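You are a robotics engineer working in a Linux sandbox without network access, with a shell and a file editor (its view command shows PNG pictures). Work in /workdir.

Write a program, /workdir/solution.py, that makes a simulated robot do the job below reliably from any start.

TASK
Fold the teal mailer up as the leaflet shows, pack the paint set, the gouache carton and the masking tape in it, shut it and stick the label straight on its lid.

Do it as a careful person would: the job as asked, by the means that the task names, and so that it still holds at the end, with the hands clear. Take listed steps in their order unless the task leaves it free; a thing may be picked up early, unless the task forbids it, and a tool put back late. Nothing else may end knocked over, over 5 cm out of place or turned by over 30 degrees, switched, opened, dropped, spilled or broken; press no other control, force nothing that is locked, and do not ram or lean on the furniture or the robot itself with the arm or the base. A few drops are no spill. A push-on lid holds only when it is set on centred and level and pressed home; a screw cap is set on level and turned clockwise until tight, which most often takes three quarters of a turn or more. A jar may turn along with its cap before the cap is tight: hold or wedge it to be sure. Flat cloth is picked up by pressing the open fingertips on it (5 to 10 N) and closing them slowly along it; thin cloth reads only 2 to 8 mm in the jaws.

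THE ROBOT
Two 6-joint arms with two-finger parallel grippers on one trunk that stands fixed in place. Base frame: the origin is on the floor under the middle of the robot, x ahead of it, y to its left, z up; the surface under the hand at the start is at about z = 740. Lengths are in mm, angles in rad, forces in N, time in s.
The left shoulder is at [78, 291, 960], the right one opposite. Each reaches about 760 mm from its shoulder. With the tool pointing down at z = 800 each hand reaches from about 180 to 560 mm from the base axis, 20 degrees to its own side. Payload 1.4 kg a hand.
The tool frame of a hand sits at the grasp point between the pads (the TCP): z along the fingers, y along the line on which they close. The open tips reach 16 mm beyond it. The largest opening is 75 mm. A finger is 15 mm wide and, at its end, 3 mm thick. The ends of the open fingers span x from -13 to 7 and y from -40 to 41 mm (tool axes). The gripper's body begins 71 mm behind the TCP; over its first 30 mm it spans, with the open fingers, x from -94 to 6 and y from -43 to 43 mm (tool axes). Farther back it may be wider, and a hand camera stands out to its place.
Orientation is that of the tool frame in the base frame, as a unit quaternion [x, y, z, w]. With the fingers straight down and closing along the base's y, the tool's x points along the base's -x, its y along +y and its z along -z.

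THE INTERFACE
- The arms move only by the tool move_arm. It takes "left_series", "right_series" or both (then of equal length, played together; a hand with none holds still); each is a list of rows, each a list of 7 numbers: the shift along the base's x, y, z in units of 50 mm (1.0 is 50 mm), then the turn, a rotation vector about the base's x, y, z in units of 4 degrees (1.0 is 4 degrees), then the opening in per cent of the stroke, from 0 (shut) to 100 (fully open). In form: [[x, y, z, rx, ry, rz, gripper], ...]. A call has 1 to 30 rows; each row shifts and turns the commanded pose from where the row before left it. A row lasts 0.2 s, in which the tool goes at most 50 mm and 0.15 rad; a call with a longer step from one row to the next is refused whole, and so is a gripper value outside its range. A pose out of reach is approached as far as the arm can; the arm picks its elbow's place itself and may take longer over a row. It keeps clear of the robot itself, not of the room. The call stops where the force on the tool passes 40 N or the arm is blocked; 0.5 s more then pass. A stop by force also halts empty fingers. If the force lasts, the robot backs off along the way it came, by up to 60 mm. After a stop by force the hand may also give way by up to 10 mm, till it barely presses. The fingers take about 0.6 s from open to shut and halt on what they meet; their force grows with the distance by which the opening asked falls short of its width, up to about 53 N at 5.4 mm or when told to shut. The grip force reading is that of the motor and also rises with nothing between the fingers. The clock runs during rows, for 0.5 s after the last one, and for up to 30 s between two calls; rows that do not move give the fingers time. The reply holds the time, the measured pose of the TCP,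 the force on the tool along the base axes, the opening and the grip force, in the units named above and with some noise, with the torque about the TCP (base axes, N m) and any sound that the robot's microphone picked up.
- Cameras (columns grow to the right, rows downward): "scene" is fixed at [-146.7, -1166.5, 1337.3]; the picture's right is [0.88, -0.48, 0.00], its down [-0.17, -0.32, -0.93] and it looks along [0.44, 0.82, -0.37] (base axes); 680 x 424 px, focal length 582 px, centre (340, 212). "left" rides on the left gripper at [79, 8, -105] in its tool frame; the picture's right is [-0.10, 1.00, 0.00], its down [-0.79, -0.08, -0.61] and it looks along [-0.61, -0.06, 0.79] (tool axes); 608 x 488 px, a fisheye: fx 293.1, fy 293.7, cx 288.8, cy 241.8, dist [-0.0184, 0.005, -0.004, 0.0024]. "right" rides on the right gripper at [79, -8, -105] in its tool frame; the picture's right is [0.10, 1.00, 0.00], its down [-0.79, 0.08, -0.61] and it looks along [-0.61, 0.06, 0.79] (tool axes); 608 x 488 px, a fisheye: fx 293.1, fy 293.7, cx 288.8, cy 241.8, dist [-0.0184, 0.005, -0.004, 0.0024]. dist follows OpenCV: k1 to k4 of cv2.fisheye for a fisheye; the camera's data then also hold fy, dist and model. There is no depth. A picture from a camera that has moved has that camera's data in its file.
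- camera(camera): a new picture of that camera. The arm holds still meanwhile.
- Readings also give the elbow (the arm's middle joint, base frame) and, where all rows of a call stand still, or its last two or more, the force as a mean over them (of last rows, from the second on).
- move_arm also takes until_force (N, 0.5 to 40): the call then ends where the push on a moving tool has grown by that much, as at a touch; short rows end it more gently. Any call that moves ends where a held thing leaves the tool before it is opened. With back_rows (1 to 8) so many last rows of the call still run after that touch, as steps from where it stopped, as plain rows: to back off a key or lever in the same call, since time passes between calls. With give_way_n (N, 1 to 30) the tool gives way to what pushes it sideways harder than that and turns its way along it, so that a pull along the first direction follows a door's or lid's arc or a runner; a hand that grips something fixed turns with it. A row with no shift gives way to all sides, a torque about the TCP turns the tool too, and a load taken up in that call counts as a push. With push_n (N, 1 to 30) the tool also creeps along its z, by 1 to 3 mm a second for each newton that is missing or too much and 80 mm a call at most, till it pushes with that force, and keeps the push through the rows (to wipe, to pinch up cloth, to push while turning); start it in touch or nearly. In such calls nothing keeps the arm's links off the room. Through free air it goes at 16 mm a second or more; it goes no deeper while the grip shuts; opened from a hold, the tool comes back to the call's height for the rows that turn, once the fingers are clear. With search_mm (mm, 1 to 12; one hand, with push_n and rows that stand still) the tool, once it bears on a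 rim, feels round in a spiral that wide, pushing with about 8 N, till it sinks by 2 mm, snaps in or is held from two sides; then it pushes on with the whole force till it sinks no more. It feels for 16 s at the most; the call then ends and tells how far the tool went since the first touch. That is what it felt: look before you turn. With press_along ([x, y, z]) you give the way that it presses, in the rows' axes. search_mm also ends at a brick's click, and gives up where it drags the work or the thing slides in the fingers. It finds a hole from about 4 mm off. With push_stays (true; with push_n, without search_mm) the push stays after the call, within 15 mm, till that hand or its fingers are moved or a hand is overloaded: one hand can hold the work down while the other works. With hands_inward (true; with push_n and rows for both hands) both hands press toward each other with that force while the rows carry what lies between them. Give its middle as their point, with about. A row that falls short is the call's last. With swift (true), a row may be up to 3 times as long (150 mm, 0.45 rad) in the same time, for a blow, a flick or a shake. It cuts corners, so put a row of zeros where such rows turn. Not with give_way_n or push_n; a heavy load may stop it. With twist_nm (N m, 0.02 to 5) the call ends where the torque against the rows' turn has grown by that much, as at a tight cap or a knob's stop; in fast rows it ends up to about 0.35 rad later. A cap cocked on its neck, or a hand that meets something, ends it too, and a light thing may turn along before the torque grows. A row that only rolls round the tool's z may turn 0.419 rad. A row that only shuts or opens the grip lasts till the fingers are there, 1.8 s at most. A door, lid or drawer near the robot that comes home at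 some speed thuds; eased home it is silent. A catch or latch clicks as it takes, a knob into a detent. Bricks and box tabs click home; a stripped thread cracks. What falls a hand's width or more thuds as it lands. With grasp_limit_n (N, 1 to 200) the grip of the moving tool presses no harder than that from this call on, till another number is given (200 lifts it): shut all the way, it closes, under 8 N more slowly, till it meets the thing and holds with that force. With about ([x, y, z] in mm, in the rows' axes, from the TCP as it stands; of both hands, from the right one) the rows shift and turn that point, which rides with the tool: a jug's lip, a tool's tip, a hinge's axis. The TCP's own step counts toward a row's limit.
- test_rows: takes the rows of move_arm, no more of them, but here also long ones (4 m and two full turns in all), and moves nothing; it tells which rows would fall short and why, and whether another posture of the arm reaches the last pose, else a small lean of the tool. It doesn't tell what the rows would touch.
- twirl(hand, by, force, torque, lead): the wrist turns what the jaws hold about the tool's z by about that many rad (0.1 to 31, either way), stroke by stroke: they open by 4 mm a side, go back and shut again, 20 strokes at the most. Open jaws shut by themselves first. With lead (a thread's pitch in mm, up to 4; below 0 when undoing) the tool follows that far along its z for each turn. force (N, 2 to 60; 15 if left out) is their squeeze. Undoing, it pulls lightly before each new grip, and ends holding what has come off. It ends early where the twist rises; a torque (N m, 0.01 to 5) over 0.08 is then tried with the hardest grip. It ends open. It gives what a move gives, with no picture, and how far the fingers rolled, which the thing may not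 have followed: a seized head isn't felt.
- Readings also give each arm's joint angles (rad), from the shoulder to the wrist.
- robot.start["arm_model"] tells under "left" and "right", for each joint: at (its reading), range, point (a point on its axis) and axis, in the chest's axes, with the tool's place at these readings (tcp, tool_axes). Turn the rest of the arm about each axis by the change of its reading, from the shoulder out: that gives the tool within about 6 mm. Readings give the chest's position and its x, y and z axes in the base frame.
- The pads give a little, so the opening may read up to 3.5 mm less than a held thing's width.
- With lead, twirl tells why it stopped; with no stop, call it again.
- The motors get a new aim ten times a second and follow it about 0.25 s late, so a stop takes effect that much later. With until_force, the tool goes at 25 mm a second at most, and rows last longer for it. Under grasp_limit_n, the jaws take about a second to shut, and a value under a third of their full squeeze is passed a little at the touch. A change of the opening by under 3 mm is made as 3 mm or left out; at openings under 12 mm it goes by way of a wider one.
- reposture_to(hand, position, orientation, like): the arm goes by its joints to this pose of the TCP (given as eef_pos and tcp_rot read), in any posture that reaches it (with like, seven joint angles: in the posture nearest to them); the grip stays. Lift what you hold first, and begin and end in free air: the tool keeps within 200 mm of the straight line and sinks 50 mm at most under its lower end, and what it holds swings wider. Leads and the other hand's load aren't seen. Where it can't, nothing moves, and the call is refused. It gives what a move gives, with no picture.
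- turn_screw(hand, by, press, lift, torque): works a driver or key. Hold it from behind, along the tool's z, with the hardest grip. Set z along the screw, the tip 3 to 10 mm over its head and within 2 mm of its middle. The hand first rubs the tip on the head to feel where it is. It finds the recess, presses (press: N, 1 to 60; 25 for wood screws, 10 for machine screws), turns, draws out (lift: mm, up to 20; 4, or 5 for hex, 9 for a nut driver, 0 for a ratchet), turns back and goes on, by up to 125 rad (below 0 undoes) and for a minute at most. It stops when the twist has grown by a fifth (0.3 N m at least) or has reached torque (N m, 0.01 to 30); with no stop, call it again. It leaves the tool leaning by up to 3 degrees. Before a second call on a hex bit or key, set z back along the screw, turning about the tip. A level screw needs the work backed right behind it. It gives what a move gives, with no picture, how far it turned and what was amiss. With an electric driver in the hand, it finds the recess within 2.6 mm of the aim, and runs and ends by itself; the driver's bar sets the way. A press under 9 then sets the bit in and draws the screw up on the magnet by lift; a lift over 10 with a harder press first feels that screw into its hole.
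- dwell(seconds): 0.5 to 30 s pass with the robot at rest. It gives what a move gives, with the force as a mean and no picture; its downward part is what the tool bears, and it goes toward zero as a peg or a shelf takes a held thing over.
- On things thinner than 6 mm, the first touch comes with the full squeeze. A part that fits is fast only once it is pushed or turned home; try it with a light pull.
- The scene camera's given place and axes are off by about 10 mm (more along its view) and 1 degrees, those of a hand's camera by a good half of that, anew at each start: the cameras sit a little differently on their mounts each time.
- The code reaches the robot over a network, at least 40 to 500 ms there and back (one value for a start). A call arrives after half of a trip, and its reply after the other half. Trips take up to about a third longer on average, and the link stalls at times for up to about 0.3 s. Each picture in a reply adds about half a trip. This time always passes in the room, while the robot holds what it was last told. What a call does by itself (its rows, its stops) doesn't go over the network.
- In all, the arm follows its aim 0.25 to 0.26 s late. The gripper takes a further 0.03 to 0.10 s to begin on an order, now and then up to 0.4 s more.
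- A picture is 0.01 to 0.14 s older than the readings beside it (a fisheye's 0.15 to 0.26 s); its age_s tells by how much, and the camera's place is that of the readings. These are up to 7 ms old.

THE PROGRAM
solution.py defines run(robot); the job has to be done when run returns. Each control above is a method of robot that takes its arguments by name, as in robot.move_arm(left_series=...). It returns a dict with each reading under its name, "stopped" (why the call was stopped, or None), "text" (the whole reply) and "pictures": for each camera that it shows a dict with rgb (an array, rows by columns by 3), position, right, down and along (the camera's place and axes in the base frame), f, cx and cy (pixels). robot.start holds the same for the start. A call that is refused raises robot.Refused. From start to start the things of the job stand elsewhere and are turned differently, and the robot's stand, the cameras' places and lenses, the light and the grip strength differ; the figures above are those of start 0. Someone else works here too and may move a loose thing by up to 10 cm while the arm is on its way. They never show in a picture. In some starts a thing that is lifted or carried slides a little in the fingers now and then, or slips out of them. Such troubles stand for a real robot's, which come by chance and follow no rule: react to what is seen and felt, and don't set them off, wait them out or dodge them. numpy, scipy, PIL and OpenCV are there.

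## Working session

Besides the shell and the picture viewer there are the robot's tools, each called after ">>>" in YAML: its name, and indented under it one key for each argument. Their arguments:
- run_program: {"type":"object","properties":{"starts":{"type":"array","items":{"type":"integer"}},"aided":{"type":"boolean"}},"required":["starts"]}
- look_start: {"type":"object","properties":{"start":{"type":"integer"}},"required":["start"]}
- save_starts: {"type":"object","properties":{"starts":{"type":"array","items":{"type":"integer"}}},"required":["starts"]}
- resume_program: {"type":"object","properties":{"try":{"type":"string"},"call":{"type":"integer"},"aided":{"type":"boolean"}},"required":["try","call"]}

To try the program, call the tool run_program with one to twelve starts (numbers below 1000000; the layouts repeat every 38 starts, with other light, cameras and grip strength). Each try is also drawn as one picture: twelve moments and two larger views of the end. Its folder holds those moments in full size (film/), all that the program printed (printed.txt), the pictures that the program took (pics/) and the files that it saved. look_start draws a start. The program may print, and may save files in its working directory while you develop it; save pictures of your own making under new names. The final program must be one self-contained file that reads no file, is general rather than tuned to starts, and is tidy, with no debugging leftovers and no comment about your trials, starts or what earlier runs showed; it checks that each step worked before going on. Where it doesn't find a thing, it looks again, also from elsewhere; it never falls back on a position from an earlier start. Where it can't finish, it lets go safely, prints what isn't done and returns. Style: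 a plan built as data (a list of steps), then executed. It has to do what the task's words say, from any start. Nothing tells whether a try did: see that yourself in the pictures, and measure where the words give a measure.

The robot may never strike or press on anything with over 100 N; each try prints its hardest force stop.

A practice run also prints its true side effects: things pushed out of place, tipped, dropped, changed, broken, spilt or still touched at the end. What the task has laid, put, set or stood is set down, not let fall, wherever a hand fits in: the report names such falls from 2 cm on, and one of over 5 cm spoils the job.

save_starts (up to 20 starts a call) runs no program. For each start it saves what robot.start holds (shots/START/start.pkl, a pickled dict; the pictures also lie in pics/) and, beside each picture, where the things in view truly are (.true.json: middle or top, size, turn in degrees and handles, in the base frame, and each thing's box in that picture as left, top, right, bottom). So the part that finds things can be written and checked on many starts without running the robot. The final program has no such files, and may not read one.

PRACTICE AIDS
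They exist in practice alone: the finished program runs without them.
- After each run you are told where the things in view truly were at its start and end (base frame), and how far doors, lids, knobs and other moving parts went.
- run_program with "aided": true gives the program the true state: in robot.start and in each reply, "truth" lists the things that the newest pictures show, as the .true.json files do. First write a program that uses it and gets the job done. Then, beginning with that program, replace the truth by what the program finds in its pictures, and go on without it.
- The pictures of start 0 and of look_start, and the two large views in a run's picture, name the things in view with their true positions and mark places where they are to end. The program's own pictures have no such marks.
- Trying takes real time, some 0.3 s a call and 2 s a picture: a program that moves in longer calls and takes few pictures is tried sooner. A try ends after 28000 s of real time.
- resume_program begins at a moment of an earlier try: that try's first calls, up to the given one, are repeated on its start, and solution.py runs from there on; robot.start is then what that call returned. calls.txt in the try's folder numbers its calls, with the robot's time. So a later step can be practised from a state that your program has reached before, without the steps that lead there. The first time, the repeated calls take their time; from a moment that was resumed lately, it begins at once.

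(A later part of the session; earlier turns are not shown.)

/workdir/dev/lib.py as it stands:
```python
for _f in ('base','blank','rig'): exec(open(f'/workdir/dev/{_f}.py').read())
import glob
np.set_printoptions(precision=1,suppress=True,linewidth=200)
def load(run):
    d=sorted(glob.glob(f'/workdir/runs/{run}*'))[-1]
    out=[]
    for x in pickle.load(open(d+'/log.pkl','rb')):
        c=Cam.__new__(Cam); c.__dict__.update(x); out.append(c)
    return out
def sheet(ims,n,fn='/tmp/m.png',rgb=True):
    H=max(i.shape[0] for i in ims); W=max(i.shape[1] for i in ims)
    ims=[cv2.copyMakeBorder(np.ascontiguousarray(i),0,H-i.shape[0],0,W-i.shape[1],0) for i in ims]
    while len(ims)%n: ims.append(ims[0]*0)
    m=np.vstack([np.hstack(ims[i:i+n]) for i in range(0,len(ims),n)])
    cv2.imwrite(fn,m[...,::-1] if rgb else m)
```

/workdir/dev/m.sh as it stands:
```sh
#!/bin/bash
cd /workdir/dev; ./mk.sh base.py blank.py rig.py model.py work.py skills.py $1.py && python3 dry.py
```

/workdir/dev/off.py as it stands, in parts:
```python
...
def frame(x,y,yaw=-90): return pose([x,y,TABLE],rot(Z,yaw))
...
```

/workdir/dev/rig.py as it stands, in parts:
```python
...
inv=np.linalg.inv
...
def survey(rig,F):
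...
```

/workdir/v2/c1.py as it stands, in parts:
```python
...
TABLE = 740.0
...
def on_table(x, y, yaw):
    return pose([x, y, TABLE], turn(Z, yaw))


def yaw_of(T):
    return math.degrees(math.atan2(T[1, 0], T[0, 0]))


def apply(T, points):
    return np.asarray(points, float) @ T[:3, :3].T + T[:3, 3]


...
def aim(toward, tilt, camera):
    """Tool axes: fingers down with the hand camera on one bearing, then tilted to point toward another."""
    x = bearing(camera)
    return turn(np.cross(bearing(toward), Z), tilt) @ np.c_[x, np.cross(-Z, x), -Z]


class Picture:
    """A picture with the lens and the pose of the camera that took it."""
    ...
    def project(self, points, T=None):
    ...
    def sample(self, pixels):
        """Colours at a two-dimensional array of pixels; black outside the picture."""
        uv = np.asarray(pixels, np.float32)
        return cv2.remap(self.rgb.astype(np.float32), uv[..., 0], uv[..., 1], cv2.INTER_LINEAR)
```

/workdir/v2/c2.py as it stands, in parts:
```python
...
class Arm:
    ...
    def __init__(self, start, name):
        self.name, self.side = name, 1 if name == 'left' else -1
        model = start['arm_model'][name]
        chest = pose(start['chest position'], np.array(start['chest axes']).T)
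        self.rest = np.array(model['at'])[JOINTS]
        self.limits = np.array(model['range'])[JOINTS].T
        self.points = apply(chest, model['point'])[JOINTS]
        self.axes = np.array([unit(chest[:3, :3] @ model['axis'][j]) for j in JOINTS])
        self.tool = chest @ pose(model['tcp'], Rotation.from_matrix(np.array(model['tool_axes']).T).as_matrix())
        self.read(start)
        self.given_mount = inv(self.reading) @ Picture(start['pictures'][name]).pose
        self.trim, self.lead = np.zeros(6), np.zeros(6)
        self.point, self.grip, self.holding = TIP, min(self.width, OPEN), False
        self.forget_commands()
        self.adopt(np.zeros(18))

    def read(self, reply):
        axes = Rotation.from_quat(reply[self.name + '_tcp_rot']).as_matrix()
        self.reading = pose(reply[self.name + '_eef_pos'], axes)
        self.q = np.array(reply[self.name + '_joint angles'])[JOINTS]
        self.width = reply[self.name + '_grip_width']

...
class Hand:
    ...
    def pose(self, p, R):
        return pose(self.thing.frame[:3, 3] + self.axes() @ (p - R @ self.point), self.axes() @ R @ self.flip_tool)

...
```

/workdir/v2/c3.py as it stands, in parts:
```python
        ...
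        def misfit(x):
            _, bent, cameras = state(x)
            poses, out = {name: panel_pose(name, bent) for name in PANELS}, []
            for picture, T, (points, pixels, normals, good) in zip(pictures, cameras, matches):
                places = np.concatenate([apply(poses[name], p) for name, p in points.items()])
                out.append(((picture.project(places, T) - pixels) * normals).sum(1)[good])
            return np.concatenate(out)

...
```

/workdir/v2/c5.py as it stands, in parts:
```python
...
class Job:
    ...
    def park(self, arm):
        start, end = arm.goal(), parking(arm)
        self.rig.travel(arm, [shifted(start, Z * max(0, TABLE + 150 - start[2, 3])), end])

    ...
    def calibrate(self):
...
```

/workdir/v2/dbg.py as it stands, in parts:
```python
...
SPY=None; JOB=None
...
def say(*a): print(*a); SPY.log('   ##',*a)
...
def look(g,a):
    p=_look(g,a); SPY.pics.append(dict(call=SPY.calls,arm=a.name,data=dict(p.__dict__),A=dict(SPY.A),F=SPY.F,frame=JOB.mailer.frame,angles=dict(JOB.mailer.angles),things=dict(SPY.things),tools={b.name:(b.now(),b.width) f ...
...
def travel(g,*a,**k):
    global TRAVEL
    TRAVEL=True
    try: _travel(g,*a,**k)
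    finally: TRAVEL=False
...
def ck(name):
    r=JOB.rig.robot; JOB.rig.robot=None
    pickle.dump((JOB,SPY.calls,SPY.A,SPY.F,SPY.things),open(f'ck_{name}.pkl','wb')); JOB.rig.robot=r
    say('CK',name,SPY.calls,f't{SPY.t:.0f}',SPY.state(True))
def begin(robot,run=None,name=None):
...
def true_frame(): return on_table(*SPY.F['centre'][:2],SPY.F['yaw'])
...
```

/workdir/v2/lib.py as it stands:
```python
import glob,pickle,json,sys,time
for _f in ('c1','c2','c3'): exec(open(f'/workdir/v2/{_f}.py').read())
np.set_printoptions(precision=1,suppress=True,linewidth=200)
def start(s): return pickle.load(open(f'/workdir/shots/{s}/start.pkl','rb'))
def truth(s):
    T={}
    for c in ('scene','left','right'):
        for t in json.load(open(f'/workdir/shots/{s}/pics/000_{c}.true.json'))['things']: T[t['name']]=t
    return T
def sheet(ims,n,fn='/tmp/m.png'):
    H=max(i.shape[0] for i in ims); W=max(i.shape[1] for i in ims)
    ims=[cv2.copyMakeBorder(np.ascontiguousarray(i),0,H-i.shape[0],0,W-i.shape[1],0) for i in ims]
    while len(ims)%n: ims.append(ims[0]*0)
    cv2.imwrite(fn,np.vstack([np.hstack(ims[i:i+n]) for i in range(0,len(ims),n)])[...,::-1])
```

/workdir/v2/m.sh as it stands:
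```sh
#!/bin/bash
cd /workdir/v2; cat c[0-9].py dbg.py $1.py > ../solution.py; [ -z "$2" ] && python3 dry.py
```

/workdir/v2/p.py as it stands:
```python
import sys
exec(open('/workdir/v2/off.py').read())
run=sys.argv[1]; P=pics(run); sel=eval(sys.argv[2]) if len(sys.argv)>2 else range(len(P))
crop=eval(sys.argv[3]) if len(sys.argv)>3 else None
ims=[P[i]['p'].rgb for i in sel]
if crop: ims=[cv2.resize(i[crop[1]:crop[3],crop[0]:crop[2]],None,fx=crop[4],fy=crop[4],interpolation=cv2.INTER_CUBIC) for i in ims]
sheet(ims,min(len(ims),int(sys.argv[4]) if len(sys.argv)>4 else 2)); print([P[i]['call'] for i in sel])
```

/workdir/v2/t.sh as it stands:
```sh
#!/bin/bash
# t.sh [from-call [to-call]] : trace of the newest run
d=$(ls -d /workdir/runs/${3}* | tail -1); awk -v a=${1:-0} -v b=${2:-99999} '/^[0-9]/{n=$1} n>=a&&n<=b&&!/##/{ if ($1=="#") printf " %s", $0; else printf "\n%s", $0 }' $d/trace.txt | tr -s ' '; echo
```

>>> resume_program:
  try: "124_start11"
  call: 427
  aided: true

```text
start 11: the program ran to its end; ended at 958 s after 19 calls; force stops 0; side effects: pc label is still touched; picture: runs/125_start11/film.png
truly, at the start (base frame, mm): teal mailer middle [424.0, 25.0, 741.0], turned -67.0 degrees; paint set middle [518.0, 330.0, 750.0], turned 20.0 degrees; teal mailer inside top [428.0, 27.0, 743.0], turned -67.0 degrees; gouache carton middle [405.0, 340.0, 751.0], turned 161.0 degrees; masking tape middle [441.0, 507.0, 749.0], turned 161.0 degrees; label middle [473.0, -305.0, 815.0], turned -85.0 degrees; teal mailer left inner wall middle [353.0, 193.0, 741.0], turned to 0.0 degrees (shut 90.0, open 0.0); sienna watercolour pan middle [393.0, -558.0, 752.0], turned -91.0 degrees; teal mailer left wall top middle [365.0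, 165.0, 741.0], turned to 0.0 degrees (shut 90.0, open 0.0); teal mailer left outer wall middle [377.0, 136.0, 741.0], turned to -0.0 degrees (shut 90.0, open 0.0); lime watercolour pan middle [457.0, -557.0, 752.0], turned -84.0 degrees; rose watercolour pan middle [393.0, -603.0, 752.0], turned -90.0 degrees; teal mailer left front ear middle [303.0, 98.0, 741.0], turned to -0.0 degrees (shut 90.0, open 0.0); label feeder middle [523.0, -301.0, 777.0], turned -85.0 degrees; teal mailer left back ear middle [455.0, 163.0, 741.0], turned to 0.0 degrees (shut 90.0, open 0.0); grey watercolour pan middle [457.0, -605.0, 752.0], turned -93.0 degrees
truly, at the end (base frame, mm): teal mailer middle [389.0, 28.0, 741.0], turned -89.0 degrees; label middle [392.0, 26.0, 796.0], turned -96.0 degrees; teal mailer lid middle [389.0, 28.0, 794.0], turned to 91.0 degrees (shut 90.0, open 0.0); teal mailer left wall top middle [388.0, 118.0, 796.0], turned to 92.8 degrees (shut 90.0, open 0.0); teal mailer left lid wing middle [388.0, 108.0, 774.0], turned to 97.5 degrees (shut 90.0, open 0.0); teal mailer back wall middle [445.0, 29.0, 769.0], turned to 91.4 degrees (shut 90.0, open 0.0); teal mailer left inner wall middle [388.0, 115.0, 769.0], turned to 86.5 degrees (shut 90.0, open 0.0); teal mailer left outer wall middle [388.0, 122.0, 769.0], turned to 89.5 degrees (shut 90.0, open 0.0); teal mailer right wall top middle [390.0, -62.0, 797.0], turned to 82.8 degrees (shut 90.0, open 0.0); teal mailer left front ear middle [356.0, 118.0, 768.0], turned to 89.5 degrees (shut 90.0, open 0.0); teal mailer front wall middle [332.0, 28.0, 769.0], turned to 89.1 degrees (shut 90.0, open 0.0); teal mailer tuck flap middle [336.0, 28.0, 768.0], turned to 90.4 degrees (shut 90.0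, open 0.0); teal mailer right inner wall middle [390.0, -58.0, 770.0], turned to 96.4 degrees (shut 90.0, open 0.0); teal mailer right outer wall middle [390.0, -65.0, 769.0], turned to 89.5 degrees (shut 90.0, open 0.0); label feeder middle [523.0, -301.0, 777.0], turned -85.0 degrees
truly, parts that move: teal mailer left inner wall turns from 90 (shut) to 0 (open) degrees: 0 at the start, 0 to 86.5 on the way, 86.5 at the end; teal mailer left wall top turns from 90 (shut) to 0 (open) degrees: 0 at the start, 0 to 92.8 on the way, 92.8 at the end; teal mailer left outer wall turns from 90 (shut) to 0 (open) degrees: -0 at the start, -0 to 89.5 on the way, 89.5 at the end; teal mailer left front ear turns from 90 (shut) to 0 (open) degrees: -0 at the start, -0 to 89.5 on the way, 89.5 at the end; teal mailer left back ear turns from 90 (shut) to 0 (open) degrees: 0 at the start, 0 to 0 on the way, 0 at the end; teal mailer front wall turns from 90 (shut) to 0 (open) degrees: 89.1 at the start, 89.1 to 89.1 on the way, 89.1 at the end; teal mailer tuck flap turns from 90 (shut) to 0 (open) degrees: 89 at the start, 88.7 to 94 on the way, 90.4 at the end; teal mailer right wall top turns from 90 (shut) to 0 (open) degrees: 82.8 at the start, 82.8 to 82.8 on the way, 82.8 at the end
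CK laid 435 t945 Il=86 Tl=93 Ol=90 FEl=90 BEl=90 FEr=90 Wl=98 fr=89 ba=91 Or=90 li=91 BEr=90 Tr=83 Wr=92 Ir=96 fl=89 @=(389,28,741,-89,0)
CK pressed 439 t950 Il=86 Tl=93 Ol=90 FEl=90 BEl=90 FEr=90 Wl=98 fr=89 ba=91 Or=90 li=91 BEr=90 Tr=83 Wr=92 Ir=96 fl=90 @=(389,28,741,-89,0)
CK off 446 t958 Il=86 Tl=93 Ol=90 FEl=90 BEl=90 FEr=90 Wl=98 fr=89 ba=91 Or=90 li=91 BEr=90 Tr=83 Wr=92 Ir=96 fl=90 @=(389,28,741,-89,0)
END 446 t958 Il=86 Tl=93 Ol=90 FEl=90 BEl=90 FEr=90 Wl=98 fr=89 ba=91 Or=90 li=91 BEr=90 Tr=83 Wr=92 Ir=96 fl=90 @=(389,28,741,-89,0) []
```

```bash
cd /workdir/v2 && ./t.sh 418 | cut -c1-220; python3 p.py $(ls ../runs | tail -1 | cut -c1-3) "range(len(P))" "(150,80,450,330,1.2)" 4
```

```text
428 L -60,-20,70 e0,0,-0 w51 | 
429 L -58,-14,63 e2,6,3 f0,0,-5 w18 | li=91 @=(390,28,741,-90,0)
430 R 26,-15,96 e-0,1,-1 w0 | @=(389,28,741,-89,0) # lab [ 3. 3. 80.] -1 t 36 [ 58. 102.] fd 777.0 0
431 R 26,-16,87 e0,1,-2 w0 | # lab [ 4. 5. 75.] -3 t 29 [57. 93.] fd 777.0 0
432 R 25,-16,84 e-1,1,-1 w0 | # lab [ 3. 6. 74.] -4 t 26 [57. 90.] fd 777.0 0
433 R 26,-19,76 e-0,1,-2 w0 | # lab [ 4. 5. 70.] -4 t 18 [57. 83.] fd 777.0 0
434 R 24,-20,71 e-2,1,-2 w0 | # lab [ 3. 3. 67.] -4 t 11 [57. 77.] fd 777.0 0
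436 L -59,-18,75 e1,2,1 w0 | 
437 L -22,16,72 e0,1,2 w0 | li=85 fl=94
438 L -21,16,65 e1,1,5 f0,0,-5 w0 | li=91 fl=90 # lab [ 3. 3. 67.] -5 t 23 [56. 77.] fd 777.0 0
440 R 26,-21,76 e0,-0,-1 w10 | # lab [ 3. 3. 67.] -4 t 14 [56. 78.] fd 777.0 0
442 R 32,-29,81 e-1,1,-0 w10 | # lab [ 2. 3. 67.] -4 t 13 [56. 79.] fd 777.0 0
443 R 38,-38,85 e-2,-0,-1 w10 | # lab [ 3. 1. 59.] -5 t 6 [56. 62.] fd 777.0 0
444 R 45,-45,90 e-2,2,-1 w10 | # lab [ 3. 1. 56.] -6 t 2 [54. 58.] fd 777.0 0
445 R 53,-54,94 e-0,1,-1 w10 | # lab [ 3. 1. 56.] -6 t 2 [54. 58.] fd 777.0 0
[435, 439, 441, 446]
```

View /tmp/m.png

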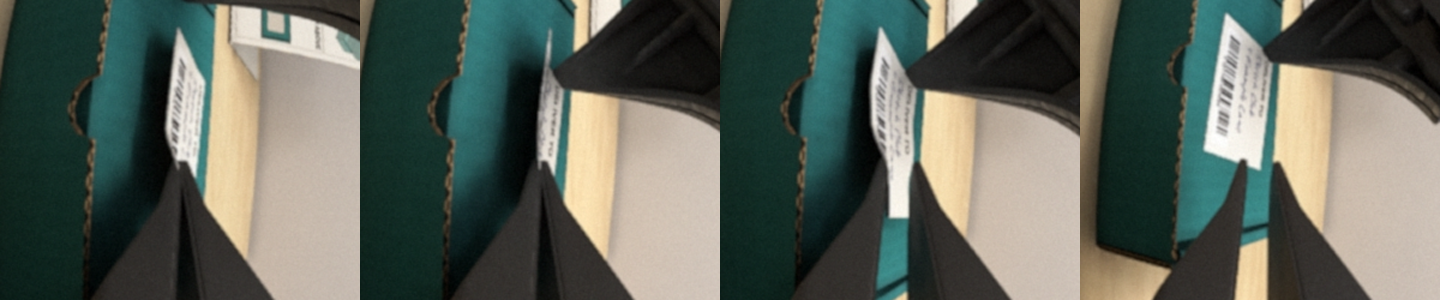

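```bash
cd /workdir/v2; python3 - <<'E'
exec(open('lib.py').read())
ims=[]
cell=5.
xs=np.arange(900,50,-cell); ys=np.arange(700,-700,-cell)
for s in range(38):
    st=start(s); T=truth(s)
    G=np.stack([*np.meshgrid(xs,ys,indexing='ij'),np.full((len(xs),len(ys)),TABLE)],-1)
    P=Picture(st['pictures']['scene']); im=P.sample(P.project(G))
    for c in ('right','left'):
        P=Picture(st['pictures'][c]); uv=P.project(G); v=P.sample(uv)
        ok=(v.max(-1)>75)&(uv[...,1]>3)&(uv[...,1]<330)&(uv[...,0]>3)&(uv[...,0]<604)
        im[ok]=v[ok]
    im=np.ascontiguousarray(im.clip(0,255).astype(np.uint8))
    px=lambda p:np.c_[(700-p[:,1])/cell,(900-p[:,0])/cell].round().astype(np.int32)
    for n,t in T.items():
        if n in('paint set','gouache carton','masking tape','label feeder','mailer leaflet'):
            F=on_table(*t['centre'][:2],t['yaw']); a,b=np.array(t['size'][:2])/2
            cv2.polylines(im,[px(apply(F,[[a,b,0],[-a,b,0],[-a,-b,0],[a,-b,0]]))],True,(255,0,255),1)
    cv2.drawMarker(im,tuple(px(np.array([[400,0]]))[0].tolist()),(255,0,0),0,8)
    cv2.putText(im,str(s),(2,14),0,.55,(255,255,0),2); ims.append(im)
sheet(ims,5)
print(T.get('mailer leaflet'))
E
```

```text
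None
```

View /tmp/m.png

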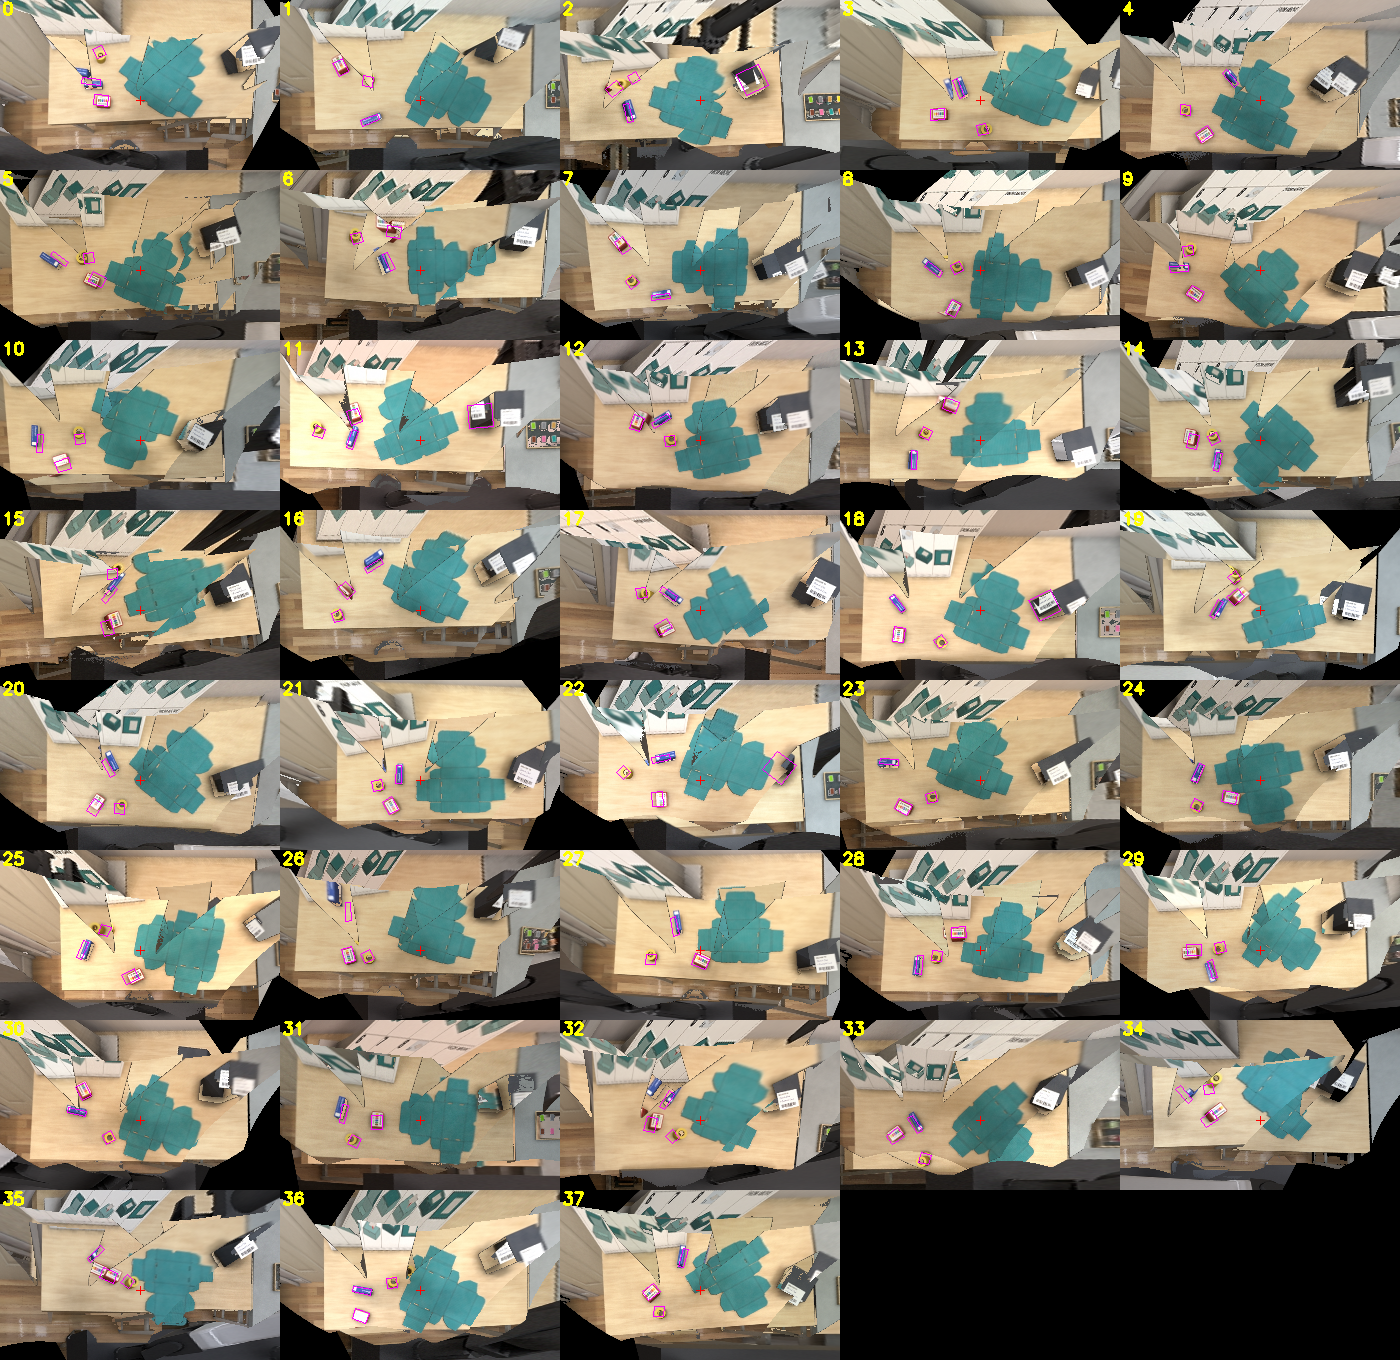

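```bash
cd /workdir/v2 && python3 - <<'E'
exec(open('lib.py').read())
for s in range(38):
    T=truth(s); f=lambda n,y=0:('%d,%d'%tuple(T[n]['centre'][:2])+(',%d'%T[n]['yaw'] if y else '')) if n in T else '-'
    print(s,'B',f('teal mailer',1),'L',f('label',1),'G',f('paint set'),f('gouache carton'),f('masking tape'),'F',f('mailer leaflet',1))
for s in range(38):
    T=truth(s)
    if 'mailer leaflet' in T: print(T['mailer leaflet']); break
E
```

```text
0 B 474,-78,-129 L 513,-452,-80 G 401,197 494,246 643,205 F -
1 B 467,-61,150 L 580,-297,-111 G 565,399 301,252 496,263 F -
2 B 349,40,-108 L 456,-281,-65 G 457,430 337,362 513,333 F -
3 B 418,-197,-114 L 401,-458,-108 G 330,216 460,110 255,-8 F -
4 B 316,39,-114 L 452,-267,-125 G 234,280 511,151 352,375 F -
5 B 331,-57,-113 L 484,-357,-74 G 353,215 457,405 464,259 F -
6 B 464,-103,-171 L 486,-448,-98 G 593,133 443,156 561,317 F -
7 B 384,-132,-3 L 330,-360,-68 G 526,389 268,199 342,341 F -
8 B 345,-65,175 L 319,-498,-65 G 210,134 405,234 411,116 F -
9 B 319,6,-124 L 312,-317,-113 G 285,323 407,407 498,362 F -
10 B 508,29,75 L 358,-238,-122 G 276,386 385,503 407,302 F -
11 B 424,25,-67 L 473,-305,-85 G 518,330 405,340 441,507 F -
12 B 341,-79,-76 L 447,-337,-80 G 486,316 497,199 398,152 F -
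13 B 388,-89,-87 L 300,-432,-77 G 575,148 302,331 435,272 F -
14 B 400,-90,50 L 545,-421,-80 G 394,337 291,214 406,233 F -
15 B 427,-109,-76 L 428,-431,-77 G 312,165 480,156 583,140 F -
16 B 471,-18,-116 L 517,-345,-63 G 502,371 622,232 371,413 F -
17 B 473,-176,29 L 433,-482,-120 G 318,186 483,159 488,296 F -
18 B 337,-25,-112 L 382,-344,-63 G 279,407 434,414 245,200 F -
19 B 342,-107,-74 L 376,-400,-100 G 468,123 407,221 563,129 F -
20 B 388,-121,-125 L 342,-421,-70 G 265,227 463,162 258,104 F -
21 B 347,-179,-91 L 374,-454,-112 G 273,151 430,109 376,215 F -
22 B 516,-16,158 L 424,-365,-128 G 307,214 508,197 439,384 F -
23 B 432,58,-115 L 358,-337,-67 G 267,387 494,457 313,245 F -
24 B 461,18,97 L 439,-332,-77 G 315,156 438,312 278,317 F -
25 B 396,-217,-11 L 446,-528,-53 G 268,50 402,289 500,178 F -
26 B 486,-39,-107 L 578,-307,-95 G 378,361 594,361 369,265 F -
27 B 461,-183,-88 L 328,-534,-81 G 344,0 520,129 354,247 F -
28 B 382,-119,-98 L 403,-427,-127 G 492,108 328,305 371,217 F -
29 B 514,-84,142 L 481,-413,-95 G 402,332 306,240 415,199 F -
30 B 421,-30,161 L 515,-353,-97 G 545,284 443,318 315,158 F -
31 B 410,-162,-2 L 473,-345,-82 G 390,217 433,384 296,330 F -
32 B 377,-89,-112 L 451,-386,-73 G 379,249 502,168 318,139 F -
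33 B 394,-16,136 L 456,-259,-112 G 321,427 379,329 209,277 F -
34 B 480,-43,-129 L 534,-320,-115 G 406,257 531,382 556,259 F -
35 B 506,-158,86 L 551,-470,-56 G 475,160 582,224 443,63 F -
36 B 398,-36,155 L 498,-370,-68 G 272,299 399,291 438,143 F -
37 B 513,-138,114 L 345,-411,-123 G 394,246 563,85 295,207 F -
```

```bash
cd /workdir/v2 && cat > x35.py <<'E'
def experiment(robot):
    j=begin(robot); rig=j.rig; j.calibrate(); j.gauge=j.mailer.frame@inv(true_frame()) if SPY.F else np.eye(4); ck('cal')
    say('gauge',j.gauge[:2,3],round(yaw_of(j.gauge),1),'views',len(j.survey.views),'frames',len(j.survey.frames),'rms',np.sqrt(np.mean(j.survey.misfit(np.concatenate([a.fit for a in rig.arms]+[np.zeros(3*len(j.survey.frames))]))**2)).round(2))
    j.park(rig.right)
    for arm in rig.arms:
        for x,y,tilt in ((400,130,22),(380,380,22),(270,330,5)):
            rig.travel(arm,[pose([x,arm.side*y,TABLE+290],aim(0,tilt,180))]); rig.look(arm)
    ck('seen')
E
./m.sh x35; grep 'GAP\|JOI\|BODY\|HIT\|TROU\|Err' /tmp/dry/trace.txt | cut -c1-200
```

```text
CK cal 40 t58 
Traceback (most recent call last):
  File "/workdir/solution.py", line 977, in run
    try: experiment(robot)
         ~~~~~~~~~~^^^^^^^
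  File "/workdir/solution.py", line 990, in experiment
    say('gauge',j.gauge[:2,3],round(yaw_of(j.gauge),1),'views',len(j.survey.views),'frames',len(j.survey.frames),'rms',np.sqrt(np.mean(j.survey.misfit(np.concatenate([a.fit for a in rig.arms]+[np.zeros(3*len(j.survey.frames))]))**2)).round(2))
                                                                                                                                       ~~~~~~~~~~~~~~~^^^^^^^^^^^^^^^^^^^^^^^^^^^^^^^^^^^^^^^^^^^^^^^^^^^^^^^^^^^^^^^^^^^^^^^^^^^^^^
  File "/workdir/solution.py", line 629, in misfit
    d, w = difference(arm.actual(q)[0], frames[k] @ camera @ inv(arm.mount))
                                        ~~~~~~^^^
IndexError: list index out of range

END 40 t58  []
IndexError: list index out of range
```

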